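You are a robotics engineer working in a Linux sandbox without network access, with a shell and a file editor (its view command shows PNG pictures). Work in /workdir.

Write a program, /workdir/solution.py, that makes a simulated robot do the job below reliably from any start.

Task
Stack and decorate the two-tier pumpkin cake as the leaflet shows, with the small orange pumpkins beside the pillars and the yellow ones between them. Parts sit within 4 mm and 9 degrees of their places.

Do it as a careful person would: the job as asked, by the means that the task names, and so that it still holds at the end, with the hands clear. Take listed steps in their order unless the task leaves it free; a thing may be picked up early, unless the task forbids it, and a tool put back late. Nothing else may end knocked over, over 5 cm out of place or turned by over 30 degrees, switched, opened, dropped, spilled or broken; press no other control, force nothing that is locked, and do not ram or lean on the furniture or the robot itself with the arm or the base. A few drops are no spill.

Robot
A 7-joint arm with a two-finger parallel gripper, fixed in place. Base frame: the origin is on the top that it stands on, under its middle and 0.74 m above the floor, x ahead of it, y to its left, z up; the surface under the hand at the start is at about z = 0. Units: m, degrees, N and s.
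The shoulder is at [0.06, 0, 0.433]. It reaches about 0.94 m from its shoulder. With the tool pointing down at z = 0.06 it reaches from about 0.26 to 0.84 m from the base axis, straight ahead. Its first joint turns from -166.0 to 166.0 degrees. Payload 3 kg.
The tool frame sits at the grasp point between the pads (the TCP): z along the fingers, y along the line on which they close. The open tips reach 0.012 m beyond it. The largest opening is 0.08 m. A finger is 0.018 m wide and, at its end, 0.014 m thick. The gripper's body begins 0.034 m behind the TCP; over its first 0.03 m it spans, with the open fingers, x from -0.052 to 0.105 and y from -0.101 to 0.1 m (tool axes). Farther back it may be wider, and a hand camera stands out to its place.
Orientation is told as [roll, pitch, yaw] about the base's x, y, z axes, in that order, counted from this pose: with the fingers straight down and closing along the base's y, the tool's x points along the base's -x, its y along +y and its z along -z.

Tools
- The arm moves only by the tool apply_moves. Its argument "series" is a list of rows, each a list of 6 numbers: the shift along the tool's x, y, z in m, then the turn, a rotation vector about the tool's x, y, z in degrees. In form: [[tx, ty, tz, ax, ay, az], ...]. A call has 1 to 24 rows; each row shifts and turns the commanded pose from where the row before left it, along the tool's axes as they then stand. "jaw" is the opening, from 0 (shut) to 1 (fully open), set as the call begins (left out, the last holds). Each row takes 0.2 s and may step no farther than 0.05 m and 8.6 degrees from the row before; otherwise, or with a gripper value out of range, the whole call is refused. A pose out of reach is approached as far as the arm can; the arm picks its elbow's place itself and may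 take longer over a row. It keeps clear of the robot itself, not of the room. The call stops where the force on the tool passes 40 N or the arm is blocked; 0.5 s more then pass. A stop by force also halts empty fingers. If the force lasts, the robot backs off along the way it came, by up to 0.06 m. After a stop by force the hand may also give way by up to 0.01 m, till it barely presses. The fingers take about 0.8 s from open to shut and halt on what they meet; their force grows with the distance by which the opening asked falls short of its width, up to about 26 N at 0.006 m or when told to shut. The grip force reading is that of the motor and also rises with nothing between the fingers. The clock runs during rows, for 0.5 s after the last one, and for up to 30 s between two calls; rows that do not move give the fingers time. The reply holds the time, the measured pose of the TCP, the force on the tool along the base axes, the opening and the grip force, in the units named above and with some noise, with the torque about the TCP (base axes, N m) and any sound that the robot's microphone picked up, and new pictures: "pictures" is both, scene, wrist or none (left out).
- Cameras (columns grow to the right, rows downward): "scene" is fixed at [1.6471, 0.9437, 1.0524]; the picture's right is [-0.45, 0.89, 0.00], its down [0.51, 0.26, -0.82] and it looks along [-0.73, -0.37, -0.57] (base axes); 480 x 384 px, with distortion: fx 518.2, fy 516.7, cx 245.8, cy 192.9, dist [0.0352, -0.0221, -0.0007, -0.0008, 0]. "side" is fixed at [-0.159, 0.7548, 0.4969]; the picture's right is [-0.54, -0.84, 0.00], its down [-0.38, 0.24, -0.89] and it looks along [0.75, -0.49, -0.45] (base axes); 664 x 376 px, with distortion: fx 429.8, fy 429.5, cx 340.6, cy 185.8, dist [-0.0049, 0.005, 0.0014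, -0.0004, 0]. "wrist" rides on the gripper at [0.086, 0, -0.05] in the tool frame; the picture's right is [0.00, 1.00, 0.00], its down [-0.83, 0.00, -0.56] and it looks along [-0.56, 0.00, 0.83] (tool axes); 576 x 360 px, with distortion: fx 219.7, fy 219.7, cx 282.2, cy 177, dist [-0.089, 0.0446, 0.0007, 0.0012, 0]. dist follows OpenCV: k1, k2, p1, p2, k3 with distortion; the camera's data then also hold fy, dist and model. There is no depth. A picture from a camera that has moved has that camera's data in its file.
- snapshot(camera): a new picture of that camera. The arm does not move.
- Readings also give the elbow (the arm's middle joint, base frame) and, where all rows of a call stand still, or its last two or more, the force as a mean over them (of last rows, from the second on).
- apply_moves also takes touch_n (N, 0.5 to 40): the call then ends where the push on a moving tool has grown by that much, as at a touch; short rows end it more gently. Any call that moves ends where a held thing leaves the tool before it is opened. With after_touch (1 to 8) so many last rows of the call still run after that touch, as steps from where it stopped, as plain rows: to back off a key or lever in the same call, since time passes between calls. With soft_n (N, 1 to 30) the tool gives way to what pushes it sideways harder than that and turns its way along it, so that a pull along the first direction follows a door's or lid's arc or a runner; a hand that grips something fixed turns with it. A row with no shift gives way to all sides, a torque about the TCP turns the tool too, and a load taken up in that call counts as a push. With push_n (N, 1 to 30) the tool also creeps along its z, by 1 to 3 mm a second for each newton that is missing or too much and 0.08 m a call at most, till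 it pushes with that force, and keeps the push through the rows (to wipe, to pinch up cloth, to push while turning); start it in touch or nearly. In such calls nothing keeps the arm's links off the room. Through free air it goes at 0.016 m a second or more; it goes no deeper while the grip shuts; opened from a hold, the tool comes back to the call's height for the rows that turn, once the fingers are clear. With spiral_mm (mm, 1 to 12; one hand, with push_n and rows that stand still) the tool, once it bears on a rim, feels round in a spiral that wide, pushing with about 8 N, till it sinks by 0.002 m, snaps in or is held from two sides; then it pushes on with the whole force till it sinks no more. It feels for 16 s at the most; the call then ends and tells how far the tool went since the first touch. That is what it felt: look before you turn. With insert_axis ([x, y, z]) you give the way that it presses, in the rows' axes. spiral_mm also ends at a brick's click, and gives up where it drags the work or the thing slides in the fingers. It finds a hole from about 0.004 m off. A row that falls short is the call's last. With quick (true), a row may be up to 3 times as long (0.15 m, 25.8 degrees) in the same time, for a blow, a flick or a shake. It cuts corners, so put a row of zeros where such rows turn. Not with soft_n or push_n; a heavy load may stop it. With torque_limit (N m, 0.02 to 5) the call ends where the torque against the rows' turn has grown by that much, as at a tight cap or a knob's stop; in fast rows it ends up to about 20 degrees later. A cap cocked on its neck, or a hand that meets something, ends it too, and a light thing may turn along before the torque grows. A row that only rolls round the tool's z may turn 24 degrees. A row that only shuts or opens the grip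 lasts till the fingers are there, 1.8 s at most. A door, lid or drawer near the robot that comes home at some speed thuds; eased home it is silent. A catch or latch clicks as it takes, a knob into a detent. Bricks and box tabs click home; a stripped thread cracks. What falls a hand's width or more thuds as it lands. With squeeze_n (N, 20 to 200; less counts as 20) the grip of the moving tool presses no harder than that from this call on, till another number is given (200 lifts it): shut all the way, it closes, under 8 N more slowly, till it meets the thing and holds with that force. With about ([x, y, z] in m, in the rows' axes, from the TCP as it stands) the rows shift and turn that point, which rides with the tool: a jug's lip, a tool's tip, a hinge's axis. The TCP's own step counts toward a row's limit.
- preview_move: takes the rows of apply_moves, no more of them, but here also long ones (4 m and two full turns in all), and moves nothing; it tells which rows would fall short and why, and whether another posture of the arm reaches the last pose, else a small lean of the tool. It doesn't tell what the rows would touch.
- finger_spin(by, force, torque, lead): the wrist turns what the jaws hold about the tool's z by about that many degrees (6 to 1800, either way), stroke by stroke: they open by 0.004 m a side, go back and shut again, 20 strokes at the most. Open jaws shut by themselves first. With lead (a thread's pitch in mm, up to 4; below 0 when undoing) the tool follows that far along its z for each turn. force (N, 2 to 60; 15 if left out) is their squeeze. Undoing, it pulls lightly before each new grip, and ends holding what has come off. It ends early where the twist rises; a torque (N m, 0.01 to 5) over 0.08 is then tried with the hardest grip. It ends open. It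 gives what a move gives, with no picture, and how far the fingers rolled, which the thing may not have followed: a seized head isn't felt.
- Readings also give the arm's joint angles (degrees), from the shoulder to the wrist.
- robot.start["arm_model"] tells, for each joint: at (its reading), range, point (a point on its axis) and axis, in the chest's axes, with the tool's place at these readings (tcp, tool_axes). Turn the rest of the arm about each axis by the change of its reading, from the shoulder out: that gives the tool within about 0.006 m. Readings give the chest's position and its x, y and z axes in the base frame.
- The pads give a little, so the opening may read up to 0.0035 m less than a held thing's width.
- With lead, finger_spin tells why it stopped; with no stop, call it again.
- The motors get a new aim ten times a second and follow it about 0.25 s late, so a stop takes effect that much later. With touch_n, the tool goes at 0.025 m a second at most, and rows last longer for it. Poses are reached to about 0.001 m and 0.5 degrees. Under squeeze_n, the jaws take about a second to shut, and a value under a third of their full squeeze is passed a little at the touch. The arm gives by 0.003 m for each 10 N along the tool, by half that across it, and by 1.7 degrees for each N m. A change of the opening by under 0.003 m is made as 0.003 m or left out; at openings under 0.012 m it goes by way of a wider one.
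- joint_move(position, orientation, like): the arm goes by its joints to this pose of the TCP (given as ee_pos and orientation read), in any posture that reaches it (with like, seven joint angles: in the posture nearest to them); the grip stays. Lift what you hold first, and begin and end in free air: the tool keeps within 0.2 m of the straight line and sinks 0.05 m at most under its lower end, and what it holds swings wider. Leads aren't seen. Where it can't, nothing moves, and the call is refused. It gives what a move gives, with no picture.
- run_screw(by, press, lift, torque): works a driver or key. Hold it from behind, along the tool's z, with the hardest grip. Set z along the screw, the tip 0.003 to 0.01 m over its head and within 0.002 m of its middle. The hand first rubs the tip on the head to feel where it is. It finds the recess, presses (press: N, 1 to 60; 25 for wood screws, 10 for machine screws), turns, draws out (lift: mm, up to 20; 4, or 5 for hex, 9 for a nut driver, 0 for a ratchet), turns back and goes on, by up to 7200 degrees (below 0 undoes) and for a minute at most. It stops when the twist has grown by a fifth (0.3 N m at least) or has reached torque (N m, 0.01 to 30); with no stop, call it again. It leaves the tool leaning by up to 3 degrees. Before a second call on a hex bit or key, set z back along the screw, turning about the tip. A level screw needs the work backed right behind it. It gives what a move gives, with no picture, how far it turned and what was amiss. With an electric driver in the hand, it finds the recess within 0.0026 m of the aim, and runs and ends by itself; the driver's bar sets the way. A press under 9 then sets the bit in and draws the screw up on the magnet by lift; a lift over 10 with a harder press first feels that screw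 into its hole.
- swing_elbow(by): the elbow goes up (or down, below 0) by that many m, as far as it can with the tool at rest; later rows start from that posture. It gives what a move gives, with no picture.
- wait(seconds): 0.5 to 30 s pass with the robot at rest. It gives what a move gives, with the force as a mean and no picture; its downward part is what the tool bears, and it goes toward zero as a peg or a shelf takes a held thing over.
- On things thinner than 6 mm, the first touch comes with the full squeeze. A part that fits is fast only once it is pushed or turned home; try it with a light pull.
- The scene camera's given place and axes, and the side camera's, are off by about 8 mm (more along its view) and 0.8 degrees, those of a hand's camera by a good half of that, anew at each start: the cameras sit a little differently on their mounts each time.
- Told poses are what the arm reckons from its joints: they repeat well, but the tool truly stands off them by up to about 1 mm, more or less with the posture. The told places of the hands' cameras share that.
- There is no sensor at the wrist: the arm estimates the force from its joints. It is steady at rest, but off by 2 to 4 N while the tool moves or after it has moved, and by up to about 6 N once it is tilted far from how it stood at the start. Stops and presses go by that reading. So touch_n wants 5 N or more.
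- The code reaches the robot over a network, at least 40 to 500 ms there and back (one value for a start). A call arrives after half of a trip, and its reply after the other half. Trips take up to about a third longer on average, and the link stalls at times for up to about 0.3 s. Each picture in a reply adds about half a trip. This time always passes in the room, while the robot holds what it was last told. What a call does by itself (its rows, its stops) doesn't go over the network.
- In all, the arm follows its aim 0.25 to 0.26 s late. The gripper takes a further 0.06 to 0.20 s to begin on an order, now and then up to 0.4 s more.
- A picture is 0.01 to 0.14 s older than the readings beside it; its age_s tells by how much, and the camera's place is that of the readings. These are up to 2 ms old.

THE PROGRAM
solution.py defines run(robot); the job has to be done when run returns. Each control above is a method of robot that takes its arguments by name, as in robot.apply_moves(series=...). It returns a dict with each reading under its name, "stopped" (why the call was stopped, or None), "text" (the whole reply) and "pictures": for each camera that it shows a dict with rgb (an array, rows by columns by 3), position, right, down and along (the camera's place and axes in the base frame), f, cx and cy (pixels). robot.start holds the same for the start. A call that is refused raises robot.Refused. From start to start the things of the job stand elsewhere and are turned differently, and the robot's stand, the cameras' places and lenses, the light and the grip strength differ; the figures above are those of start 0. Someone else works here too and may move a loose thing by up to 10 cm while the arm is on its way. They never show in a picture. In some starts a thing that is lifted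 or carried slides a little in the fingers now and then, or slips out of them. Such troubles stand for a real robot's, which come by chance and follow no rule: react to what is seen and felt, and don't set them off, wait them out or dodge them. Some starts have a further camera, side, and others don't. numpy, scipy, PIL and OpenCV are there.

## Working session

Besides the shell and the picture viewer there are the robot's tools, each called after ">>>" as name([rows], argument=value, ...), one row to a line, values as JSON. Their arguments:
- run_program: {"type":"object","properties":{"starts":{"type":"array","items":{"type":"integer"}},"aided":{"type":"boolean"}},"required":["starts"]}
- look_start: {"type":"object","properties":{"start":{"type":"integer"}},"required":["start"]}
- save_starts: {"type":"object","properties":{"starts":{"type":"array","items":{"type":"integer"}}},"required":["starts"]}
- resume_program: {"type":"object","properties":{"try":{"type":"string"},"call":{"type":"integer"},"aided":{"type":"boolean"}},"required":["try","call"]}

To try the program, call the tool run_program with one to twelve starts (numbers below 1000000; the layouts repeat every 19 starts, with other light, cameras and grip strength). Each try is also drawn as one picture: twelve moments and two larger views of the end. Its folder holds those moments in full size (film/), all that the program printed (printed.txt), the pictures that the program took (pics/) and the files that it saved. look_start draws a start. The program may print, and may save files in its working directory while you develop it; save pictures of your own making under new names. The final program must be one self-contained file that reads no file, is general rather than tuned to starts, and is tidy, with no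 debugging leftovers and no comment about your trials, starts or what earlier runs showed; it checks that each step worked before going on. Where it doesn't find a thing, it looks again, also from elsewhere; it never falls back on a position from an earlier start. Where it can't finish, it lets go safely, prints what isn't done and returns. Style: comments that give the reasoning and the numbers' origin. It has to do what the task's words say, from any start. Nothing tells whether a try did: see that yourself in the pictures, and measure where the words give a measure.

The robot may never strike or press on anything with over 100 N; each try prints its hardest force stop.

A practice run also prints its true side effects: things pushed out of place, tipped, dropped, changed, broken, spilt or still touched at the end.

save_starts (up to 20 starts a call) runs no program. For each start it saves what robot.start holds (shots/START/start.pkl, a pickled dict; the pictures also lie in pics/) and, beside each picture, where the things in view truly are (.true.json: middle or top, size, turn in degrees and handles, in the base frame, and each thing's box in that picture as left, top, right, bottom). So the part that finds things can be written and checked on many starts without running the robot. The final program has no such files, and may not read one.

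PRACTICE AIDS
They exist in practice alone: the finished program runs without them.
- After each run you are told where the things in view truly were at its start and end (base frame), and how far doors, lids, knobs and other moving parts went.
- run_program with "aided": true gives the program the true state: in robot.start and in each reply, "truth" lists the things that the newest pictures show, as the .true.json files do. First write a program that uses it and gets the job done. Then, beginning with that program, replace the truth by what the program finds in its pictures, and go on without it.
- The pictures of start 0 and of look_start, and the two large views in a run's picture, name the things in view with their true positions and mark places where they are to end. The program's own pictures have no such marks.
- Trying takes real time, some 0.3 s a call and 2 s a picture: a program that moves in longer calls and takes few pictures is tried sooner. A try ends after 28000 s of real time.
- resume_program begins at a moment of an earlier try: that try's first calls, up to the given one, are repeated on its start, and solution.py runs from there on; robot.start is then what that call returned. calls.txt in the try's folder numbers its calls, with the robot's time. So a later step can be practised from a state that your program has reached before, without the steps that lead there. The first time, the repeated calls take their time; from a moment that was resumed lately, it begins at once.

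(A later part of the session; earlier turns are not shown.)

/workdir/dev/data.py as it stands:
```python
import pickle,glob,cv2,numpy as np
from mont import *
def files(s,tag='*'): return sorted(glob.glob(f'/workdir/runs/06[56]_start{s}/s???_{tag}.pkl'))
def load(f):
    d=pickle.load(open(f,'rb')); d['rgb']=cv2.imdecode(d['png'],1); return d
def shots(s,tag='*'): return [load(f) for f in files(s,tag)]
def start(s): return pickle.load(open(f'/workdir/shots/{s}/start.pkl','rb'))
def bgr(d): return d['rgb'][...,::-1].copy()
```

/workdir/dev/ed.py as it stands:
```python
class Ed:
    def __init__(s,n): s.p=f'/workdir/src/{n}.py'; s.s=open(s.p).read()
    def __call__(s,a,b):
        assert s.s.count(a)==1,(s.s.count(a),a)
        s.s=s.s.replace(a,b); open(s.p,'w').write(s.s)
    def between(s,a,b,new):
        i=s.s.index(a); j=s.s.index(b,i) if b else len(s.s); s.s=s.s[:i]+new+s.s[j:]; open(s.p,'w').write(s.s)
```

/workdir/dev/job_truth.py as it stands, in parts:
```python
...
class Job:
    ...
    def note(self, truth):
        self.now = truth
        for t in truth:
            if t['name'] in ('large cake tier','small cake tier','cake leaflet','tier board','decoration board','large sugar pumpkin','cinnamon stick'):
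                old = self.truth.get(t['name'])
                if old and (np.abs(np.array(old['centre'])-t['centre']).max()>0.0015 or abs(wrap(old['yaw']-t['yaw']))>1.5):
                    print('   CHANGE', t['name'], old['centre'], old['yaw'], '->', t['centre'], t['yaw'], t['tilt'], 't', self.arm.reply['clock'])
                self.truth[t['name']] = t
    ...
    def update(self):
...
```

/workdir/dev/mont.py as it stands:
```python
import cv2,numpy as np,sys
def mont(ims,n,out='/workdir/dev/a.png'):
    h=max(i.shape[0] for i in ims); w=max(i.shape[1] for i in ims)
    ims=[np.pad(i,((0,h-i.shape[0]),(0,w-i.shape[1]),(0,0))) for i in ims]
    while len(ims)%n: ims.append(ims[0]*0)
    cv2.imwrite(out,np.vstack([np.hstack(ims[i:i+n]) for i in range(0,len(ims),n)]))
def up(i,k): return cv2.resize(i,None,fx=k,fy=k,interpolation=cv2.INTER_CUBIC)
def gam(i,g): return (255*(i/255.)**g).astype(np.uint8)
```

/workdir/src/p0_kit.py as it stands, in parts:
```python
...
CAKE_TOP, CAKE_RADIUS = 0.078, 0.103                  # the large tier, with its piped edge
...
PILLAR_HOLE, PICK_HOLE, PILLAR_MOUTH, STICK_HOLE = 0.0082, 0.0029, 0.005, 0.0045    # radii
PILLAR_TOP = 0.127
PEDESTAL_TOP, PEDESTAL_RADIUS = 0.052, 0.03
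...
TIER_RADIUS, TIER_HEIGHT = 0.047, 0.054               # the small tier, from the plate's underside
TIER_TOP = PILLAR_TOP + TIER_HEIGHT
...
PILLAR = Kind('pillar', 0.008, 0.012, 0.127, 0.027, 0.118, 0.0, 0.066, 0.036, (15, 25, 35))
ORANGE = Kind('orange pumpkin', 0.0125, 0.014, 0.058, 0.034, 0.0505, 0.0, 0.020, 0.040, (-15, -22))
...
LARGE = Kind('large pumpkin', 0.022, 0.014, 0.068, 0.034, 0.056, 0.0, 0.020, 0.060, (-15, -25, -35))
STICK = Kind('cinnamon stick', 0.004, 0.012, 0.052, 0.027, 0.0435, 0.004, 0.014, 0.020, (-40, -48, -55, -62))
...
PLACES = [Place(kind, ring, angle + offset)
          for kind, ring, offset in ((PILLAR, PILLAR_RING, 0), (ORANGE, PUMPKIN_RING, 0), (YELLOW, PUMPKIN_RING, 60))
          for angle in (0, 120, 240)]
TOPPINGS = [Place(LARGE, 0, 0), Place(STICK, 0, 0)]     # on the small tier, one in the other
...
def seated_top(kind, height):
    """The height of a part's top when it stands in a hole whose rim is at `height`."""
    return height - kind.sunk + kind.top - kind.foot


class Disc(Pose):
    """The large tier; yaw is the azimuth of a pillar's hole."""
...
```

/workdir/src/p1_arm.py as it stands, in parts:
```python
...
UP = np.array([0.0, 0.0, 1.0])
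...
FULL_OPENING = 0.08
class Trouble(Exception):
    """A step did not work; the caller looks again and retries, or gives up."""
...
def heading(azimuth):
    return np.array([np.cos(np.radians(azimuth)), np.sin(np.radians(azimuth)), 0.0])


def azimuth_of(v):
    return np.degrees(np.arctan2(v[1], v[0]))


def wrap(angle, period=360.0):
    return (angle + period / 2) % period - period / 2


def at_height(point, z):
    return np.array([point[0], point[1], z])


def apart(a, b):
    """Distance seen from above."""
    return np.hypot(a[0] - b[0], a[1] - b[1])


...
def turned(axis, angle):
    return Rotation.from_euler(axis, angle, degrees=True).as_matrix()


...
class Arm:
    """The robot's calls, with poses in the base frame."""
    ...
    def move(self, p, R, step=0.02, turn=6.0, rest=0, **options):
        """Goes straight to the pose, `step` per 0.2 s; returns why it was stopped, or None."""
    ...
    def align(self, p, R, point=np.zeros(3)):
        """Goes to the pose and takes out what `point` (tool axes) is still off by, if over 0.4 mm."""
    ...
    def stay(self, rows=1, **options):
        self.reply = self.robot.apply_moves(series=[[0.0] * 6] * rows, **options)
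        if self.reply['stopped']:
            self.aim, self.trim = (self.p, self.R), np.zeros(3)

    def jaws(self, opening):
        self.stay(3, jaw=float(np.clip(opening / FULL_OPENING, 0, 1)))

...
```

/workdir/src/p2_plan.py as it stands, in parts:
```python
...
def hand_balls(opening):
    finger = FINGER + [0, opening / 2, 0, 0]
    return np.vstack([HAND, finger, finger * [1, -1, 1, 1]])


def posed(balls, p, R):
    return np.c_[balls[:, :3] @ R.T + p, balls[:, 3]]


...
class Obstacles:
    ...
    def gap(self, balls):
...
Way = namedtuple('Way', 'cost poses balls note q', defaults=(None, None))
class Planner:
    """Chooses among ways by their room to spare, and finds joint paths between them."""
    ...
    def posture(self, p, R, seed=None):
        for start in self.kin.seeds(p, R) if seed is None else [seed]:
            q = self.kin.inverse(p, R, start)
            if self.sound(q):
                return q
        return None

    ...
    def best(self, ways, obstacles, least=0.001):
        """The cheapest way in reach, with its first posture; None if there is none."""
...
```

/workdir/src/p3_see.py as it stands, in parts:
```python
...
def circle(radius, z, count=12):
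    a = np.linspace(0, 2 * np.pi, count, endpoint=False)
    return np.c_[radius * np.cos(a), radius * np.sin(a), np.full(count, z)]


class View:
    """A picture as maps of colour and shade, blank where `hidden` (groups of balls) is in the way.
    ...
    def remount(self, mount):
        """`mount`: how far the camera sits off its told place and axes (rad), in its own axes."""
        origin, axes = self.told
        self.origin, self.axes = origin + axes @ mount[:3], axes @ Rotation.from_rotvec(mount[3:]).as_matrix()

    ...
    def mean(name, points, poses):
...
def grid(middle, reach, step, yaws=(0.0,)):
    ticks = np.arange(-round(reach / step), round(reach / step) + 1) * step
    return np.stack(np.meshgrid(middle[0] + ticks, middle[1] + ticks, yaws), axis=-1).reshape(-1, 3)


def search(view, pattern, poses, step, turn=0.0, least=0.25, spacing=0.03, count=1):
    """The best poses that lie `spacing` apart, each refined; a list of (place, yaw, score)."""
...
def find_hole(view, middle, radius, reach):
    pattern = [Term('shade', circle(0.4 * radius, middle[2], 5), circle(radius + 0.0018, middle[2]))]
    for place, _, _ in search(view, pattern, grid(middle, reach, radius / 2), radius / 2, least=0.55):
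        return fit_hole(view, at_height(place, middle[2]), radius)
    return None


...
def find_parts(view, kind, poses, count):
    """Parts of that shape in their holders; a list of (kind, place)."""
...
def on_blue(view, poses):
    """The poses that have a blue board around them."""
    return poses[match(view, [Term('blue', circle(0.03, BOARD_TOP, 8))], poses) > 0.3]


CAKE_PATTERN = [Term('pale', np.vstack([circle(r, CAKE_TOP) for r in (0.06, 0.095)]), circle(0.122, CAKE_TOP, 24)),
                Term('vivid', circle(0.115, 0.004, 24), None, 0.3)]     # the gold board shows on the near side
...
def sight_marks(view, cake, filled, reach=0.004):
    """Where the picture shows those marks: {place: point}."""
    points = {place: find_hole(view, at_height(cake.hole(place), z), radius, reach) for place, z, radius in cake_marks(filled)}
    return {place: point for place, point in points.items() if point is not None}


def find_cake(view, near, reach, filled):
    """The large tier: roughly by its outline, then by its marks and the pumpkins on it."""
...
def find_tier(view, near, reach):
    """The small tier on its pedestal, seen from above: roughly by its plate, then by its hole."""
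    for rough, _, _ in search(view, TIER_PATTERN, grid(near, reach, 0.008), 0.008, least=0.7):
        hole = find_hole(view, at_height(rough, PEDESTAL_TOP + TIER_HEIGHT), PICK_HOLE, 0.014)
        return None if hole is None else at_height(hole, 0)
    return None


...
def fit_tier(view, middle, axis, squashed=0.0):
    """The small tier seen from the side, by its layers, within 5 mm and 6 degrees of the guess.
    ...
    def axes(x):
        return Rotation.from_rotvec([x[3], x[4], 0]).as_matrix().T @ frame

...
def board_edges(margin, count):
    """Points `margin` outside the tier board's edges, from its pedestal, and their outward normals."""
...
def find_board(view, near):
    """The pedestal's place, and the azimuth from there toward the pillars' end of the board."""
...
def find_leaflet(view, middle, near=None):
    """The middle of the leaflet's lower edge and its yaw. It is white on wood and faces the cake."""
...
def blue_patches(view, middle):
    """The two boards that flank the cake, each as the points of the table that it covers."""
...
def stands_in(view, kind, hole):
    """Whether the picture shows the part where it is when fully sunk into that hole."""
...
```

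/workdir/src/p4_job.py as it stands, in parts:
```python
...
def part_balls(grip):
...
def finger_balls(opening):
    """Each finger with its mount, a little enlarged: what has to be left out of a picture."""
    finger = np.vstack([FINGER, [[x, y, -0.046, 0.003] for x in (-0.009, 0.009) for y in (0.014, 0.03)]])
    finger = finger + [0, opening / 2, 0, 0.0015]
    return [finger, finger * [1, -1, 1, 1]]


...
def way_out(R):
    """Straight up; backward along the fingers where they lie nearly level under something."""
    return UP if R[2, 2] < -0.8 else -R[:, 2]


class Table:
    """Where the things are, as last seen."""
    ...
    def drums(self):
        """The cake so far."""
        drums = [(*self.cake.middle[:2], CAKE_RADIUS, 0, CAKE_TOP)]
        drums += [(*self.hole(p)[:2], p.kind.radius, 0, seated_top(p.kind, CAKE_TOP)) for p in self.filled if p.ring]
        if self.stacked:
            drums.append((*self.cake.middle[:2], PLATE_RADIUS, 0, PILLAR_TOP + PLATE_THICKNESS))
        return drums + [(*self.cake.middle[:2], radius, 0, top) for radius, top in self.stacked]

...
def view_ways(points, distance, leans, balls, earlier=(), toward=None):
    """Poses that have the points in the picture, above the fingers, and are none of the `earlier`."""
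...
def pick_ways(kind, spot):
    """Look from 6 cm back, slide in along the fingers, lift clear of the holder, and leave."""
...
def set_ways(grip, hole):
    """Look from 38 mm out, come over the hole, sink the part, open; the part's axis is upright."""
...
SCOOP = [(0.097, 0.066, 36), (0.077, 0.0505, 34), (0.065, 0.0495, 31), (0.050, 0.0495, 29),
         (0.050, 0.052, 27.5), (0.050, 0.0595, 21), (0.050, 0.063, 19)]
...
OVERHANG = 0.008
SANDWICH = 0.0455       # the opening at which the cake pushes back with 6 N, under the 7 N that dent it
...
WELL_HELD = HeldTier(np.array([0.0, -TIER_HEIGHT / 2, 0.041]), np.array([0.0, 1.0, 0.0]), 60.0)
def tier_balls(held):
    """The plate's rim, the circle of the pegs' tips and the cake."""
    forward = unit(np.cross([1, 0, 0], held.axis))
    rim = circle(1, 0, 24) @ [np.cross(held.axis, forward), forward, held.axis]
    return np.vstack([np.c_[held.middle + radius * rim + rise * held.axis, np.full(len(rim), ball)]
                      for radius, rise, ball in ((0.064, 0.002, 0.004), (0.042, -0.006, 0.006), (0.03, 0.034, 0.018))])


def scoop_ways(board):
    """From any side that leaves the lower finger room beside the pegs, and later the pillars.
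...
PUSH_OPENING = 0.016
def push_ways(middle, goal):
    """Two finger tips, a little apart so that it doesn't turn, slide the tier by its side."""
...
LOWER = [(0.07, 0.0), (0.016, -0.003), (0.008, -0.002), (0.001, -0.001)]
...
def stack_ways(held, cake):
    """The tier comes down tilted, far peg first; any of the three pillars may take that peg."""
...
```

```bash
cd /workdir/dev; python - <<'E'
from ed import *
e=Ed('p3_see')
e("search(view, CAKE_PATTERN, grid(near, reach, 0.008), 0.008, least=0.5)","search(view, CAKE_PATTERN[:1], grid(near, reach, 0.008), 0.008, least=0.5)")
E
cat > ../src/p5_run.py <<'E'


# ----------------------------------------------------------------------------------- the job

class Job:
    ATTEMPTS = 4        # at each step

    def __init__(self, robot):
        self.robot, self.arm, self.table = robot, Arm(robot), Table()
        self.planner = Planner(self.arm)
        self.mount, self.calibrated = np.zeros(6), False
        self.held = None        # a Grip or a HeldTier
        self.origin = None      # how the held thing was taken: (poses, index of the grasp, opening)

    # ------------------------------------------------------------------------------ moving

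    def load(self):
        if self.held is None:
            return []
        return [part_balls(self.held) if isinstance(self.held, Grip) else tier_balls(self.held)]

    def check_hold(self):
        """A hard part keeps the jaws apart (the pads give by up to 5 mm); the soft tier pushes back."""
        if isinstance(self.held, Grip):
            holding = -0.006 < self.arm.width - 2 * self.held.kind.radius < 0.003
        else:
            holding = self.held is None or self.arm.squeeze > 2
        if not holding:
            self.held = None
            raise Trouble('the thing is not in the fingers')

    def follow(self, motion):
        """A stop for a lost thing also comes when it has only slid; then the move goes on."""
        for _ in range(3):
            stopped = motion()
            self.check_hold()
            if not stopped:
                return
            if 'left the tool' not in stopped:
                break
        raise Trouble(f'the arm was stopped ({stopped})')

    def go(self, p, R, **options):
        self.follow(lambda: self.arm.move(p, R, **options))

    def plan(self, ways, obstacles, what, least=0.001):
        way = self.planner.best(ways, obstacles, least)
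        if way is None:
            raise Trouble(f'there is no free way to {what}')
        return way

    def travel(self, way):
        balls = np.vstack([hand_balls(self.arm.width), *self.load()])
        self.follow(lambda: self.planner.travel(way, self.table.obstacles(), balls))

    def back_off(self):
        """Out from between things after a step has failed; a hand that is high up is clear already."""
        arm = self.arm
        if self.table.obstacles().gap(posed(np.vstack([hand_balls(arm.width), *self.load()]), arm.p, arm.R)) < 0.01:
            arm.move(arm.p + 0.04 * (UP if self.held else way_out(arm.R)), arm.R, step=0.005)

    # ----------------------------------------------------------------------------- looking

    def view(self, hidden=()):
        picture, arm = self.arm.picture(), self.arm
        self.check_hold()
        carried = finger_balls(arm.width) + self.load()
        return View(picture, self.mount, [posed(balls, arm.p, arm.R) for balls in carried] + list(hidden))

    def look_at(self, points, distance, leans, earlier=None, toward=None, hidden=()):
        """Goes where the points are in view, but not to an `earlier` place of the camera."""
        earlier = [] if earlier is None else earlier
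        balls = np.vstack([hand_balls(self.arm.width), *self.load()])
        ways = view_ways(points, distance, leans, balls, earlier, toward)
        self.travel(self.plan(ways, self.table.obstacles(), 'look from', least=0.012))
        view = self.view(hidden)
        earlier.append(view.origin)
        return view

    def glance(self):
        """A first idea of the cake and the leaflet from the fixed camera, good to about 2 cm."""
        view = View(self.robot.start['pictures']['scene'])
        for middle, _, _ in search(view, CAKE_PATTERN, grid([0.3, 0], 0.75, 0.02), 0.02, least=0.7):
            self.table.cake, self.table.leaflet = Disc(middle, 0.0), find_leaflet(view, middle)

    def overview(self):
        """From high up: the cake roughly, the leaflet and the two boards; sweeps the table if need be."""
        table, earlier = self.table, []
        sweep = [0.5 * heading(azimuth) for azimuth in (0, 35, -35, 70, -70)]
        middle = table.cake.middle if table.cake else sweep.pop(0)
        for _ in range(9):
            points = circle(0.25, 0.03)
            if table.leaflet:       # the boards lie left and right of the cake, as the leaflet faces it
                points = points * [0.8, 1.5, 1] @ turned('z', table.leaflet.yaw).T
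            view = self.look_at(middle + points, 0.46, (-45, -30), earlier)
            found = search(view, CAKE_PATTERN, grid(middle, 0.3, 0.015), 0.015, least=0.6)
            if found:
                middle = found[0][0]
                table.leaflet = (find_leaflet(view, middle, table.leaflet) or find_leaflet(view, middle)
                                 or table.leaflet)
                table.patches = blue_patches(view, middle)
                if table.leaflet and len(table.patches) == 2:
                    table.cake = Disc(middle, table.cake.yaw if table.cake else 0.0)
                    return view
            elif sweep:
                middle = sweep.pop(0)
        raise Trouble('the cake, the leaflet and the two boards were not all found')

    def calibrate(self):
        """The hand's camera is up to 1 cm off its told place; the cake's holes, seen from four sides, tell how."""
        table, views, cakes = self.table, [], []
        for turn, lean in ((-70, -10), (70, -10), (0, 0), (0, -45), (-35, -30), (35, -30)):
            view = self.look_at(table.cake.middle + circle(0.09, CAKE_TOP), 0.21, (lean,),
                                toward=azimuth_of(table.cake.middle) + turn)
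            cake = find_cake(view, table.cake.middle, 0.04, table.filled)
            if cake:
                views, cakes = views + [view], cakes + [cake]
            if len(views) == 4:
                mount, cake, misfit = calibrate(views, cakes, table.filled)
                if misfit < 1.2:
                    self.mount, self.calibrated, table.cake = mount, True, cake
                    return
                break
        raise Trouble("the cake's holes were not seen in the same places from four sides")

    def locate_cake(self):
        """By its marks; once the small tier covers those, by the topmost hole."""
        table, earlier = self.table, []
        for _ in range(3):
            top = table.stacked[-1][1] if table.stacked else CAKE_TOP
            view = self.look_at(table.cake.middle + circle(0.09, top), 0.23, (-38, -25), earlier)
            if table.stacked:
                hole = find_hole(view, at_height(table.cake.middle, top), (PICK_HOLE, STICK_HOLE)[len(table.stacked) > 1], 0.025)
                cake = None if hole is None else table.cake._replace(middle=at_height(hole, 0))
            else:
                cake = find_cake(view, table.cake.middle, 0.12, table.filled)
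            if cake:
                table.cake = cake
                return
        raise Trouble('the cake is not where it was')

    def missing(self):
        """The kinds of which fewer are known than the cake still needs."""
        needed = [place.kind for place in PLACES + TOPPINGS if place not in self.table.filled]
        known = [kind for kind, _ in self.table.waiting] + ([self.held.kind] if isinstance(self.held, Grip) else [])
        return [kind for kind in set(needed) if known.count(kind) < needed.count(kind)]

    def look_at_boards(self):
        """Finds the parts and the small tier; looks from other sides while something is missing."""
        table, earlier = self.table, []
        table.waiting, table.tier = [], None
        # What stands on the cake must not be taken for a part on a board behind it.
        cake = [np.c_[np.vstack([circle(r, z) for z in (0, top)]) + [x, y, 0], np.zeros(24)]
                for x, y, r, _, top in table.drums()]
        for patch in table.patches * 4:
            points = np.vstack([patch[::3], patch[::7] + 0.09 * UP])
            view = self.look_at(points, 0.3, (-30, -42, -55, -15), earlier, hidden=cake)
            poses = on_blue(view, grid(patch.mean(axis=0), 0.2, 0.003))
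            for shape, count in ((PILLAR, 3), (LARGE, 1), (ORANGE, 6), (STICK, 1)):
                for kind, spot in find_parts(view, shape, poses, count):
                    if all(apart(spot, other) > 0.03 for _, other in table.waiting):
                        table.waiting.append((kind, spot))
            if table.tier is None and not table.stacked:
                table.tier = find_tier(view, patch.mean(axis=0), 0.15)
                if table.tier is not None:
                    table.board = find_board(view, table.tier) or table.board
            if not self.missing() and (table.stacked or table.tier is not None and table.board):
                return

    def survey(self):
        view = self.overview()
        if self.calibrated:
            self.locate_cake()
        else:
            self.calibrate()
            view.remount(self.mount)
            self.table.leaflet = find_leaflet(view, self.table.cake.middle, self.table.leaflet) or self.table.leaflet
        self.look_at_boards()

    # ------------------------------------------------------------------- the upright parts

    def pick(self, kind):
        table, arm = self.table, self.arm
        options = [(self.planner.best(pick_ways(kind, spot), table.obstacles(skip=spot)), spot)
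                   for other, spot in table.waiting if other is kind]
        if not any(way for way, _ in options):
            raise Trouble(f'no {kind.name} was found within reach')
        way, spot = min((option for option in options if option[0]), key=lambda option: option[0].cost)
        arm.jaws(kind.opening)
        self.travel(way)
        # Measured again from the very posture that takes it, so that the arm's own errors cancel.
        found = find_parts(self.view(), kind, grid(spot, 0.006, 0.003), 1)
        if not found or found[0][0] is not kind or apart(found[0][1], spot) > 0.006:
            raise Trouble(f'the {kind.name} is not where it was')
        poses = [(p + found[0][1] - spot, R) for p, R in way.poses]
        self.go(*poses[1])
        self.go(*poses[2], step=0.008)
        arm.jaws(0.0, squeeze_n=20 if kind is STICK else 200)       # the full squeeze cracks cinnamon
        table.waiting = [entry for entry in table.waiting if entry[1] is not spot]
        table.holders.append((kind, spot))
        self.held, self.origin = way.note, (poses, 2, kind.opening)
        self.check_hold()
        self.go(*poses[3], step=0.006)
        self.go(*poses[4])

    def sight_hole(self, view, place):
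        """The hole as this picture has it; one that doesn't show is inferred from the nearest marks."""
        table = self.table
        hole = table.hole(place)
        if not place.ring:
            return find_hole(view, hole, PICK_HOLE if place.kind is LARGE else STICK_HOLE, 0.005)
        marks = sight_marks(view, table.cake, table.filled)
        if place in marks or not marks:
            return marks.get(place)
        return hole + np.average([at_height(p - table.hole(other), 0) for other, p in marks.items()], axis=0,
                                 weights=[(apart(p, hole) + 0.02) ** -2 for p in marks.values()])

    def come_over(self, place):
        """Brings the held part to its hole; returns the hole and the tool's axes."""
        table, confirmed = self.table, False
        for _ in range(3):
            expected = table.hole(place)
            way = self.plan(set_ways(self.held, expected), table.obstacles(sink=expected[2]), 'the hole')
            self.travel(way)
            hole = self.sight_hole(self.view(), place)
            if hole is not None or confirmed:
                return expected if hole is None else hole, way.poses[0][1]
            self.locate_cake()
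            confirmed = apart(table.hole(place), expected) < 0.003
        raise Trouble('the hole was not found')

    def enters(self, over, R):
        """Sinks the tip 8 mm, feeling at rest after each step, as the force is unsteady on the move.

        A tip beside the hole meets about 1.5 N for each mm, so these steps end under the 7 N that dent.
        """
        arm = self.arm
        self.go(over + 0.002 * UP, R, step=0.004, rest=2)
        force, sag = arm.force[2], arm.p[2] - over[2] - 0.002
        for depth in (0.001, 0.0022, 0.0036, 0.0055, 0.008):
            self.go(over - depth * UP, R, rest=2)
            if arm.force[2] - force > 3.2 or arm.p[2] - (over[2] - depth) - sag > 0.0015:
                self.go(over + 0.005 * UP, R)
                return False
        return True

    def set_in(self, place):
        table, arm, kind = self.table, self.arm, place.kind
        hole, R = self.come_over(place)
        aim = hole - R @ self.held.tip
        self.follow(lambda: arm.align(aim + 0.008 * UP, R, self.held.tip))
        # A hole catches a tip from 2 mm off; a ring of tries that far apart covers 4 mm.
        forward = azimuth_of(np.cross(R[:, 1], UP))
        tries = [aim] + [aim + 0.0025 * heading(forward + angle) for angle in (0, 180, 60, 240, 120, 300)]
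        over = next((p for p in tries if self.enters(p, R)), None)
        if over is None:
            raise Trouble(f'the {kind.name} did not go into its hole')
        # The fit is loose, so the part settles by itself; the last 3.5 mm are spare for one that has slid.
        arm.move(over - (kind.sunk - 0.0035) * UP, R, step=0.005, touch_n=6)
        self.check_hold()
        if over[2] - arm.p[2] < kind.sunk - 0.009:
            self.go(over + 0.008 * UP, R, step=0.005)
            raise Trouble(f'the {kind.name} stuck in its hole')
        self.held = None
        arm.jaws(kind.opening - 0.004 * (kind is not STICK))
        table.filled.add(place)
        if not place.ring:
            table.stacked.append((kind.radius, seated_top(kind, hole[2])))
        self.go(arm.aim[0] - 0.03 * R[:, 2], R, step=0.01)
        self.go(arm.aim[0] + 0.03 * UP, R)
        earlier = []
        if not (stands_in(self.view(), kind, hole) or any(
                stands_in(self.look_at(hole + circle(0.04, 0.02), 0.2, (-15, 0), earlier), kind, hole) for _ in range(3))):
            table.filled.remove(place)
            del table.stacked[len(table.stacked) - (not place.ring):]
            raise Trouble(f'the {kind.name} does not stand in its hole')

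    def add_part(self, place):
        if self.held is None:
            self.pick(place.kind)
        self.set_in(place)

    # ---------------------------------------------------------------------- the small tier

    def measure_tier(self):
        """The tier and its board in one picture, so that the one is known well against the other."""
        table, earlier = self.table, []
        for _ in range(3):
            points = table.board.middle + board_edges(0.01, 3)[0] @ turned('z', table.board.yaw).T
            view = self.look_at(points, 0.3, (-30, -40, -15), earlier)
            tier, board = find_tier(view, table.board.middle, 0.03), find_board(view, table.board.middle)
            if tier is not None and board:
                table.tier, table.board = tier, board
                return
        raise Trouble('the small tier is not on its pedestal')

    def overhang_tier(self, azimuth):
        table = self.table
        for _ in range(4):
            goal = table.board.middle + OVERHANG * heading(azimuth)
            if apart(table.tier, goal) < 0.002:
                return
            way = self.plan(push_ways(table.tier, goal), table.obstacles(skip=table.board.middle), 'the small tier')
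            self.arm.jaws(PUSH_OPENING)
            self.travel(way)
            self.follow(lambda: self.arm.align(*way.poses[1]))
            self.go(*way.poses[2], step=0.002)
            for pose in way.poses[3:]:
                self.go(*pose)
            self.arm.jaws(FULL_OPENING)
            self.measure_tier()
        raise Trouble('the small tier did not slide to the edge of its pedestal')

    def sight_held_tier(self):
        """Measures the tier in the grip; returns a view of what lies beyond it."""
        arm, picture = self.arm, self.arm.picture()
        self.check_hold()
        view = View(picture, self.mount, [posed(balls, arm.p, arm.R) for balls in finger_balls(arm.width)])
        fit = fit_tier(view, arm.p + arm.R @ self.held.middle, arm.R @ self.held.axis, squashed=0.16)
        if fit is None:
            raise Trouble('the small tier sits badly in the grip')
        self.held = self.held._replace(middle=arm.R.T @ (fit[0] - arm.p), axis=arm.R.T @ fit[1])
        # Farther out than 47 mm the pad is on the cake's rounded edge, and it works its way out.
        if self.held.middle[2] > 0.047 or self.held.axis[1] < np.cos(np.radians(6)):
            raise Trouble('the small tier sits badly in the grip')
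        return View(picture, self.mount, [posed(balls, arm.p, arm.R) for balls in finger_balls(arm.width) + self.load()])

    def take_tier(self):
        table, arm = self.table, self.arm
        arm.jaws(FULL_OPENING, squeeze_n=200)
        self.measure_tier()
        # The hand's model is generous at its lower end, which has to come within a hair of the table.
        obstacles = table.obstacles(skip=table.board.middle, floor=-0.01)
        way = self.plan(scoop_ways(table.board), obstacles, 'the small tier', least=0.0005)
        (azimuth, offset), planned = way.note, table.board.middle
        self.overhang_tier(azimuth)
        self.travel(way)
        self.follow(lambda: arm.align(*way.poses[1]))
        fit = fit_tier(self.view(), at_height(table.tier, PEDESTAL_TOP), UP)
        if fit is None:
            raise Trouble('the small tier is not where it was')
        # Sideways the hand lines up with the tier; ahead it is the pedestal that limits it.
        pedestal = table.board.middle + (table.tier - table.board.middle) @ heading(azimuth + 90) * heading(azimuth + 90)
        shift = at_height(pedestal + fit[0] - table.tier - planned, 0)
        poses = [(p + shift, R) for p, R in way.poses]
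        grasp = len(SCOOP)
        for pose in poses[2:4]:
            self.go(*pose, step=0.004)
        for pose in poses[4:grasp + 1]:
            self.go(*pose, step=0.002, turn=1.0)
        arm.jaws(SANDWICH)
        self.held, self.origin, table.tier = WELL_HELD._replace(offset=offset), (poses, grasp, FULL_OPENING), None
        for pose in poses[grasp + 1:-1]:
            self.go(*pose, step=0.003, turn=1.5)
        self.sight_held_tier()
        self.go(*poses[-1], step=0.01)

    def stack_tier(self):
        table, arm = self.table, self.arm
        self.locate_cake()
        self.take_tier()
        planned = self.plan(stack_ways(self.held, table.cake), table.obstacles(), 'the pillars')
        self.travel(planned)
        # The tier and the pillars' mouths in one picture: the camera's errors are the same for both.
        mouths = sight_marks(self.sight_held_tier(), table.cake, table.filled)
        if len(mouths) < 2:
            raise Trouble('the pillars are not where they were')
        shift = at_height(np.mean([p - table.hole(place) for place, p in mouths.items()], axis=0), 0)
        cake = table.cake._replace(middle=table.cake.middle + shift)
        poses = next(way.poses for way in stack_ways(self.held, cake) if way.note == planned.note)
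        self.follow(lambda: arm.align(*poses[1]))
        for pose in poses[2:len(LOWER)]:
            self.go(*pose, step=0.002)
        self.held = None
        arm.jaws(FULL_OPENING)
        table.stacked.append((TIER_RADIUS, TIER_TOP))
        for pose in poses[len(LOWER):]:
            self.go(*pose, step=0.003)
        fit = fit_tier(self.view(), at_height(cake.middle, PILLAR_TOP), UP)
        self.go(poses[-1][0] + 0.03 * heading(planned.note[0]) + 0.08 * UP, poses[-1][1])
        # A peg on a pillar's rim would hold that side 12 mm up, which tilts the tier by 10 degrees.
        if fit is None or np.linalg.norm(fit[0] - at_height(cake.middle, PILLAR_TOP)) > 0.004 or fit[1][2] < np.cos(np.radians(3)):
            raise Trouble('the small tier does not sit on its pillars')

    # ---------------------------------------------------------------------------- the whole

    def put_back(self):
        """Takes the held thing back along the way it was taken."""
        poses, grasp, opening = self.origin
        q = self.planner.posture(*poses[-1])
        self.travel(Way(0.0, poses[-1:], None, q=self.arm.q if q is None else q))
        for pose in poses[-2:grasp:-1]:
            self.go(*pose, step=0.006, turn=1.5)
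        self.arm.move(*poses[grasp], step=0.003, turn=1.5, touch_n=6)
        self.held = None
        self.arm.jaws(opening)
        for pose in poses[grasp - 1::-1]:
            self.go(*pose, step=0.005, turn=1.5)

    def attempt(self, step, *arguments):
        """After any trouble, everything is looked at anew: things may have been moved or have fallen."""
        for failures in range(self.ATTEMPTS):
            try:
                if failures:
                    self.back_off()
                    if isinstance(self.held, HeldTier) or self.held and failures == 2:
                        self.put_back()
                if failures or not self.table.patches:
                    self.survey()
                return step(*arguments)
            except Trouble as trouble:
                last = trouble
        raise last

    def give_up(self, trouble):
        try:
            self.back_off()
            if self.held:
                self.put_back()
        except Trouble as further:
            print(f'Could not put the held thing back: {further}.')
        left = [place.kind.name for place in PLACES + TOPPINGS if place not in self.table.filled]
        print(f'Stopped: {trouble}. Not done:', ', '.join(left + ['small tier'] * (not self.table.stacked)))

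    def run(self):
        self.glance()
        try:
            for place in PLACES:
                self.attempt(self.add_part, place)
            self.attempt(self.stack_tier)
            for place in TOPPINGS:
                self.attempt(self.add_part, place)
        except Trouble as trouble:
            self.give_up(trouble)


def run(robot):
    Job(robot).run()
E
python - <<'E'
from ed import *
a=Ed('p1_arm')
a('''    def jaws(self, opening):
        self.stay(3, jaw=float(np.clip(opening / FULL_OPENING, 0, 1)))''','''    def jaws(self, opening, **options):
        self.stay(3, jaw=float(np.clip(opening / FULL_OPENING, 0, 1)), **options)''')
E
cat > debug.py <<'E'


# ---- development wrapper (not part of the final program)
import pickle, sys, time, traceback, warnings
np.set_printoptions(suppress=True, precision=1, linewidth=200)
_log = open('log.txt', 'w'); _S = dict(n=0, calls=0, job=None, truth={})
def L(*a):
    j = _S['job']; print('%5.0f c%d' % (j.arm.reply['clock'], _S['calls']), *a, file=_log, flush=True)
class _Counted:
    def __init__(s, r): s._r = r; s.start = r.start; s.Refused = r.Refused
    def __getattr__(s, n):
        f = getattr(s._r, n)
        def g(**k):
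            r = f(**k); _S['calls'] += 1
            if r.get('stopped'): L('   STOP', n, r['stopped'][:70], r.get('contact_force'))
            for key in ('sound', 'sounds'):
                if r.get(key): L('   SOUND', r[key])
            return r
        return g
_pic = Arm.picture
def _picture(self):
    pic = _pic(self); f = sys._getframe(1); names = []
    while f: names.append(f.f_code.co_name); f = f.f_back
    tag = [n for n in names if n not in ('view', 'look_at', 'w', '<genexpr>', '<lambda>')][0].replace('_', '')
    j = _S['job']; d = dict(pic); del d['rgb']
    d.update(ee_pos=self.p, R=self.R, truth=self.reply.get('truth'), w=self.width, tag=tag, mount=j.mount, png=cv2.imencode('.png', pic['rgb'])[1],
             held=j.held and ((j.held.kind.name, j.held.tip, j.held.axis) if isinstance(j.held, Grip) else tuple(j.held)))
    pickle.dump(d, open(f"s{_S['n']:03d}_{tag}.pkl", 'wb')); _S['n'] += 1; _S['now'] = d['truth'] or []
    for t in _S['now']:
        if t['name'] in ('large cake tier', 'cake leaflet', 'tier board', 'decoration board', 'small cake tier'):
            o = _S['truth'].get(t['name']); _S['truth'][t['name']] = t
            if o and t['name'] != 'small cake tier' and (np.abs(np.array(o['centre']) - t['centre']).max() > 0.0015 or abs(wrap(o['yaw'] - t['yaw'])) > 1.5):
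                L('   CHANGE', t['name'], o['centre'], o['yaw'], '->', t['centre'], t['yaw'])
    return pic
Arm.picture = _picture
_NM = {'pillar': 'cake pillar', 'orange pumpkin': 'small sugar pumpkin', 'yellow pumpkin': 'small sugar pumpkin', 'large pumpkin': 'large sugar pumpkin', 'cinnamon stick': 'cinnamon stick'}
def _near(kind, p):
    c = [t for t in _S.get('now', []) if t['name'] == _NM[kind.name]]
    return min(c, key=lambda t: np.linalg.norm(np.array(t['centre']) - p)) if c else None
def _inhand(j):
    g = j.held; k = g.kind; m = j.arm.p + j.arm.R @ (g.tip + g.axis * (k.top - k.foot) / 2); t = _near(k, m)
    return t and (j.arm.R.T @ (t['centre'] - m) * 1e3, t['tilt'])
def _tier(j):
    t = _S['truth'].get('small cake tier'); return t and (t['centre'], t['yaw'], t['tilt'])
def _placed(j, r, place):
    h = j.table.cake.hole(place) if place.ring else at_height(j.table.cake.middle, 0.2); t = _near(place.kind, h)
    return t and ((t['centre'] - h)[:2] * 1e3, t['foot_top_z'], t['tilt'])
_after = dict(
    glance=lambda j, r: (j.table.cake, j.table.leaflet), overview=lambda j, r: (j.table.cake.middle * 1e3, j.table.leaflet.middle * 1e3, [len(p) for p in j.table.patches]),
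    calibrate=lambda j, r: (j.mount * 1e3, j.table.cake.middle * 1e3, round(j.table.cake.yaw, 1)), locate_cake=lambda j, r: (j.table.cake.middle * 1e3, round(j.table.cake.yaw, 1)),
    look_at_boards=lambda j, r: ([k.name for k in j.missing()], len(j.table.waiting), j.table.tier is not None, 'pics', _S['n']),
    pick=lambda j, r, k: (k.name, j.arm.width, np.round(j.arm.q)), come_over=lambda j, r, p: (_inhand(j), np.round(j.arm.q)), enters=lambda j, r, *a: r or None or 'MISS',
    set_in=_placed, measure_tier=lambda j, r: ((j.table.tier - j.table.board.middle) * 1e3, round(j.table.board.yaw, 1), _tier(j)),
    sight_held_tier=lambda j, r: (j.held.middle * 1e3, j.held.axis * 57.3, round(j.held.offset), j.arm.width, j.arm.squeeze, _tier(j), np.round(j.arm.q)),
    stack_tier=lambda j, r: _tier(j), put_back=lambda j, r: '', back_off=lambda j, r: '')
def _wrap(name, after):
    f = getattr(Job, name)
    def w(self, *a, **k):
        try: r = f(self, *a, **k)
        except Trouble as e:
            if not getattr(e, 'told', 0): e.told = 1; L('TROUBLE in', name, e, 'pic', _S['n'] - 1); print('TROUBLE', name, e)
            raise
        try: s = after(self, r, *a)
        except Exception as e: s = repr(e)
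        if s is not True: L(name, *(s if isinstance(s, tuple) else [s]))
        return r
    setattr(Job, name, w)
for _n, _a in _after.items():
    if hasattr(Job, _n): _wrap(_n, _a)
def run(robot):
    _S['job'] = job = Job(_Counted(robot)); t0 = time.process_time()
    job.run(); L('END cpu %.0f' % (time.process_time() - t0))
E
cat > mk.sh <<'E'
cd /workdir; cat src/p1_arm.py src/p0_kit.py src/p2_plan.py src/p3_see.py src/p4_job.py src/p5_run.py "$@" > solution.py; python -m py_compile solution.py
E
sh mk.sh dev/debug.py
```

```text
(no output)
```

>>> run_program(starts=[0,9], aided=true)

```text
start 0: the program ran to its end; ended at 539 s after 330 calls; force stops 0; side effects: none; picture: runs/084_start0/film.png
truly, at the start (base frame, m): cake pillar middle [0.684, 0.355, 0.07], turned -177.0 degrees; cake pillar middle [0.749, 0.358, 0.07], turned -177.0 degrees; cake pillar middle [0.814, 0.362, 0.07], turned -177.0 degrees; small sugar pumpkin middle [0.262, 0.37, 0.036], turned -178.0 degrees; small sugar pumpkin middle [0.198, 0.368, 0.036], turned -178.0 degrees; small sugar pumpkin middle [0.2, 0.303, 0.036], turned -178.0 degrees; small sugar pumpkin middle [0.265, 0.305, 0.036], turned -178.0 degrees; small sugar pumpkin middle [0.133, 0.365, 0.036], turned -178.0 degrees; small sugar pumpkin middle [0.135, 0.3, 0.036], turned -178.0 degrees; small cake tier middle [0.757, 0.209, 0.073], turned -177.0 degrees; large sugar pumpkin middle [0.244, 0.21, 0.041], turned -178.0 degrees; cinnamon stick middle [0.159, 0.206, 0.032], turned -178.0 degrees; cake leaflet middle [0.465, -0.025, 0.133], turned 180.0 degrees; large cake tier middle [0.465, 0.255, 0.039], turned -180.0 degrees
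truly, at the end (base frame, m): cake pillar middle [0.503, 0.277, 0.07], turned -112.0 degrees; cake pillar middle [0.425, 0.277, 0.07], turned -109.0 degrees; cake pillar middle [0.464, 0.21, 0.07], turned -102.0 degrees; small sugar pumpkin middle [0.535, 0.295, 0.08], turned 122.0 degrees; small sugar pumpkin middle [0.464, 0.336, 0.08], turned -177.0 degrees; small sugar pumpkin middle [0.465, 0.174, 0.08], turned -12.0 degrees; small sugar pumpkin middle [0.395, 0.214, 0.08], turned -178.0 degrees; small sugar pumpkin middle [0.394, 0.296, 0.08], turned -133.0 degrees; small sugar pumpkin middle [0.536, 0.214, 0.08], turned 117.0 degrees; small cake tier middle [0.789, 0.138, 0.055], turned -180.0 degrees; large sugar pumpkin middle [0.244, 0.209, 0.041], turned -178.0 degrees; cinnamon stick middle [0.159, 0.206, 0.032], turned -178.0 degrees; tier board middle [0.755, 0.243, 0.026], turned -177.0 degrees; large cake tier middle [0.465, 0.255, 0.039], turned -180.0 degrees; cake leaflet middle [0.465, -0.025, 0.133], turned 180.0 degrees
TROUBLE calibrate the cake's holes were not seen in the same places from four sides
TROUBLE stack_tier the thing is not in the fingers
TROUBLE measure_tier the small tier is not on its pedestal
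TROUBLE measure_tier the small tier is not on its pedestal
TROUBLE measure_tier the small tier is not on its pedestal
Stopped: the small tier is not on its pedestal. Not done: large pumpkin, cinnamon stick, small tier

start 9: the program ran to its end; ended at 622 s after 397 calls; force stops 0; side effects: none; picture: runs/084_start9/film.png
truly, at the start (base frame, m): cake pillar middle [0.726, -0.249, 0.07], turned 131.0 degrees; cake pillar middle [0.769, -0.297, 0.07], turned 131.0 degrees; cake pillar middle [0.812, -0.346, 0.07], turned 131.0 degrees; small sugar pumpkin middle [0.419, 0.075, 0.036], turned 138.0 degrees; small sugar pumpkin middle [0.371, 0.119, 0.036], turned 138.0 degrees; small sugar pumpkin middle [0.327, 0.071, 0.036], turned 138.0 degrees; small sugar pumpkin middle [0.375, 0.027, 0.036], turned 138.0 degrees; small sugar pumpkin middle [0.323, 0.163, 0.036], turned 138.0 degrees; small sugar pumpkin middle [0.279, 0.115, 0.036], turned 138.0 degrees; small cake tier middle [0.657, -0.397, 0.073], turned 131.0 degrees; large sugar pumpkin middle [0.293, -0.026, 0.041], turned 138.0 degrees; cinnamon stick middle [0.23, 0.031, 0.032], turned 138.0 degrees; decoration board middle [0.297, 0.037, 0.017], turned 138.0 degrees
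truly, at the end (base frame, m): cake pillar middle [0.462, -0.14, 0.07], turned -153.0 degrees; cake pillar middle [0.442, -0.215, 0.07], turned -176.0 degrees; cake pillar middle [0.517, -0.195, 0.07], turned -165.0 degrees; small sugar pumpkin middle [0.452, -0.106, 0.08], turned 147.0 degrees; small sugar pumpkin middle [0.395, -0.163, 0.08], turned 108.0 degrees; small sugar pumpkin middle [0.417, -0.241, 0.08], turned -67.0 degrees; small sugar pumpkin middle [0.495, -0.263, 0.08], turned 78.0 degrees; small sugar pumpkin middle [0.552, -0.205, 0.08], turned 133.0 degrees; small sugar pumpkin middle [0.53, -0.127, 0.08], turned 82.0 degrees; small cake tier middle [0.475, -0.184, 0.148], turned 134.0 degrees; large sugar pumpkin middle [0.294, -0.027, 0.041], turned 140.0 degrees; cinnamon stick middle [0.23, 0.031, 0.032], turned 138.0 degrees; decoration board middle [0.297, 0.038, 0.017], turned 138.0 degrees; large cake tier middle [0.474, -0.184, 0.039], turned 135.0 degrees; cake leaflet middle [0.262, -0.368, 0.133], turned 142.0 degrees
TROUBLE pick no orange pumpkin was found within reach
TROUBLE locate_cake the cake is not where it was
TROUBLE locate_cake the cake is not where it was
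TROUBLE locate_cake the cake is not where it was
TROUBLE locate_cake the cake is not where it was
Stopped: the cake is not where it was. Not done: large pumpkin, cinnamon stick
```

```bash
cd /workdir; cut -c1-210 runs/084_start0/log.txt; echo; cut -c1-210 runs/084_start9/log.txt | grep -vE "pick |come_over|set_in"
```

```text
    0 c0 glance Disc(middle=array([0.4, 0.2, 0. ]), yaw=0.0) None
    4 c2 overview [461.2 253.3   0. ] [461.1  81.2   0. ] [28, 112]
   20 c10 TROUBLE in calibrate the cake's holes were not seen in the same places from four sides pic 4
   20 c10 back_off 
   23 c12 overview [462.4 248.3   0. ] [460.2  80.3   0. ] [42, 112]
   38 c20 calibrate [-3.8  0.6 -7.9 -4.6  4.7  0.3] [464.5 255.3   0. ] 30.1
   59 c28 look_at_boards [] 11 True pics 14
   74 c36 pick pillar 0.0155 [ 28.  42.   2.  98.   7.  25. -22.]
   79 c38 come_over (array([ 0.1,  0.1, -0.6]), 0) [  28.   16.    3.  133.   28.   32. -104.]
   99 c52 set_in [-0.4 -0.8] [0.012, 0.127] 0
  112 c60 pick pillar 0.0148 [ 26.  54.  -0.  74.  17.  43. -61.]
  118 c64 come_over (array([-0.2,  0.5,  0.1]), 0) [  31.    9.    3.  142.   25.   36. -127.]
  138 c78 set_in [-0.5 -0.7] [0.012, 0.127] 0
  152 c86 pick pillar 0.0155 [ 25.  68.   0.  51.   6.  47. -24.]
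  156 c88 come_over (array([0.3, 0.9, 1. ]), 0) [  22.    8.    3.  144.   28.   32. -119.]
  176 c102 set_in [-0.5 -0.3] [0.012, 0.127] 0
  193 c111 pick orange pumpkin 0.0241 [ 63.  23.  -1. 143. -30.  26. -30.]
  196 c114 come_over (array([ 0.4, -0.2,  0.4]), 1) [ 33.  33.   1. 114. -10.  47. -20.]
  212 c126 set_in [ 0.5 -0.9] [0.058, 0.102] 0
  225 c134 pick orange pumpkin 0.0238 [ 76.  19.   3. 149.   0.  26.   3.]
  228 c136 come_over (array([0.5, 0.4, 0.3]), 0) [ 42.  19.   1. 142. -34.  26. -46.]
  246 c150 set_in [-0.3  0.3] [0.058, 0.102] 0
  258 c158 pick orange pumpkin 0.0241 [ 64.  16.  -1. 157. -51.  18. -22.]
  265 c162 come_over (array([-1.1, -1.4,  0.5]), 2) [ 21.  18.   1. 144.  37.  25.  48.]
  280 c174 set_in [ 0.4 -0.3] [0.058, 0.102] 0
  296 c184 pick yellow pumpkin 0.0241 [ 67.  21.   2. 146.   3.  28.   6.]
  299 c186 come_over (array([-0.7, -0.5,  0.4]), 1) [ 40.  30.   1. 120.  -7.  44. -13.]
  315 c198 set_in [-0.3 -0.3] [0.058, 0.102] 0
  329 c207 pick yellow pumpkin 0.0238 [ 53.  19.   2. 150.  14.  25.  12.]
  331 c209 come_over (array([-0.3, -0.8, -0.1]), 0) [ 32.  16.   1. 146.   1.  33.   1.]
  347 c221 set_in [ 0.6 -0.7] [0.058, 0.102] 0
  360 c229 pick yellow pumpkin 0.0241 [ 75.  16.   1. 155.  -0.  31.   1.]
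  366 c233 come_over (array([-0.8, -1.1, -0.4]), 0) [ 23.  32.  -0. 115.   6.  54.   8.]
  384 c247 set_in [ 1.3 -0.9] [0.058, 0.102] 0
  386 c249 locate_cake [463.5 255.    0. ] 150.4
  392 c252 measure_tier [ 0.1 -0.1  0. ] 93.3 ([0.757, 0.209, 0.073], -177.0, 0)
  412 c263 measure_tier [-4.3  7.8  0. ] 93.3 ([0.753, 0.216, 0.073], -175.0, 0)
  434 c275    STOP apply_moves stopped in row 3: the held thing left the tool; the commanded pose is  [-0.5, -4.7, -0.7]
  437 c277    STOP apply_moves stopped in row 5: the held thing left the tool; the commanded pose is  [1.7, -4.7, -3.2]
  439 c277 TROUBLE in stack_tier the thing is not in the fingers pic 44
  439 c277 back_off 
  445 c281 overview [454.2 258.8   0. ] [465.6  75.6   0. ] [26, 117]
  448 c283 locate_cake [463.2 255.3   0. ] 270.5
  456 c287 look_at_boards [] 2 True pics 50
  460 c289 locate_cake [463.1 254.8   0. ] 150.5
  473 c296 TROUBLE in measure_tier the small tier is not on its pedestal pic 53
  473 c296 back_off 
  477 c298 overview [466.8 243.6   0. ] [461.4  73.7   0. ] [44, 133]
  479 c300 locate_cake [463.7 254.7   0. ] 150.5
  488 c304 look_at_boards [] 2 True pics 58
  493 c306 locate_cake [463.6 254.6   0. ] 270.4
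  506 c313 TROUBLE in measure_tier the small tier is not on its pedestal pic 61
  506 c313 back_off 
  509 c315 overview [457.1 248.    0. ] [465.   75.7   0. ] [92, 96]
  512 c317 locate_cake [463.4 255.1   0. ] 150.5
  521 c321 look_at_boards [] 2 True pics 66
  525 c323 locate_cake [463.1 255.1   0. ] 150.5
  538 c330 TROUBLE in measure_tier the small tier is not on its pedestal pic 69
  538 c330 back_off 
  538 c330 END cpu 37

    0 c0 glance Disc(middle=array([ 0.4, -0.2,  0. ]), yaw=0.0) None
   11 c6 overview [ 454.  -196.5    0. ] [ 313.8 -297.8    0. ] [27, 116]
   26 c14 calibrate [  1.    6.8  -1.9 -10.6   8.4   8.1] [ 474.1 -184.1    0. ] 105.1
   66 c30 look_at_boards ['orange pumpkin'] 10 True pics 15
  242 c151 back_off 
  246 c153 overview [ 472.2 -193.5    0. ] [ 324.3 -289.     0. ] [47, 119]
  248 c155 locate_cake [ 474.6 -184.1    0. ] 104.9
  256 c159 look_at_boards [] 6 True pics 34
  399 c261 locate_cake [ 474.3 -184.3    0. ] 104.7
  404 c264 measure_tier [-0.5  0.3  0. ] 41.5 ([0.657, -0.397, 0.073], 131.0, 0)
  425 c275 measure_tier [3.7 7.4 0. ] 41.5 ([0.661, -0.39, 0.073], 132.0, 0)
  444 c286    STOP apply_moves stopped in row 3: the held thing left the tool; the commanded pose is  [2.2, 1.1, -0.8]
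  450 c289 sight_held_tier [  0.5 -27.1  41.5] [ 0.  57.3  0.6] -40 0.0447 7.1 ([0.654, -0.402, 0.112], 132.0, 15) [ -10.   76.  -10.   57.  -61.   86. -138.]
  456 c292 sight_held_tier [  0.4 -27.1  41.6] [-0.  57.3  0.6] -40 0.0447 7.0 ([0.471, -0.19, 0.227], 135.0, 15) [   5.   28.   -2.  124.  -58.   89. -114.]
  475 c304 stack_tier [0.475, -0.184, 0.148] 134.0 0
  503 c322 TROUBLE in locate_cake the cake is not where it was pic 58
  503 c322 back_off 
  506 c324 overview [ 474.3 -173.     0. ] [ 325.2 -290.2    0. ] [92, 137]
  508 c326 locate_cake [ 474.7 -184.1    0. ] 104.7
  517 c330 look_at_boards [] 2 False pics 63
  528 c338 TROUBLE in locate_cake the cake is not where it was pic 66
  528 c338 back_off 
  532 c341    STOP apply_moves stopped in row 8: the force on the tool changed by as much as was aske [0.3, 1.1, 0.0]
  540 c344 put_back 
  546 c347 overview [ 469.  -193.5    0. ] [ 321.2 -287.     0. ] [26, 128]
  548 c349 locate_cake [ 474.7 -183.7    0. ] 104.7
  556 c353 look_at_boards [] 2 False pics 71
  580 c370 TROUBLE in locate_cake the cake is not where it was pic 75
  580 c370 back_off 
  586 c374 overview [ 472.8 -174.3    0. ] [ 319.  -286.3    0. ] [140, 145]
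  594 c380 locate_cake [ 474.4 -184.4    0. ] 104.7
  597 c382 look_at_boards [] 1 False pics 82
  609 c390 TROUBLE in locate_cake the cake is not where it was pic 85
  609 c390 back_off 
  615 c394    STOP apply_moves stopped in row 8: the force on the tool changed by as much as was aske [0.2, 1.3, 1.8]
  622 c397 put_back 
  622 c397 END cpu 54
```

```bash
cd /workdir/dev; cat >> data.py <<'E'
def rs(run,n):
    d=load(glob.glob(f'/workdir/runs/{run}/s{n:03d}_*.pkl')[0]); return d
def show(items,n=3,k=1):
    ims=[]
    for run,i in items:
        d=rs(run,i); im=up(bgr(d),k) if k!=1 else bgr(d); cv2.putText(im,f"{run} {i} {d['tag']}",(2,14),0,0.5,(0,0,255),1); ims.append(im)
    mont(ims,n)
E
python - <<'E'
from data import *
show([('084_start0',i) for i in (0,1,2,3,4,10,44)]+[('084_start9',i) for i in (2,7,55,56,57)])
E
sed -n 262,279p ../runs/084_start0/calls.txt | tr '\n' ';'
```

```text
262 411.0 s joint_move;263 411.9 s apply_moves;264 417.3 s joint_move;265 421.4 s apply_moves;266 422.3 s apply_moves;267 423.1 s apply_moves;268 424.0 s apply_moves;269 426.3 s apply_moves;270 427.6 s apply_moves;271 429.6 s apply_moves;272 430.7 s apply_moves;273 432.8 s apply_moves;274 434.1 s apply_moves;275 436.1 s apply_moves;276 437.4 s apply_moves;277 438.8 s apply_moves;278 442.3 s joint_move;279 443.1 s apply_moves;
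```

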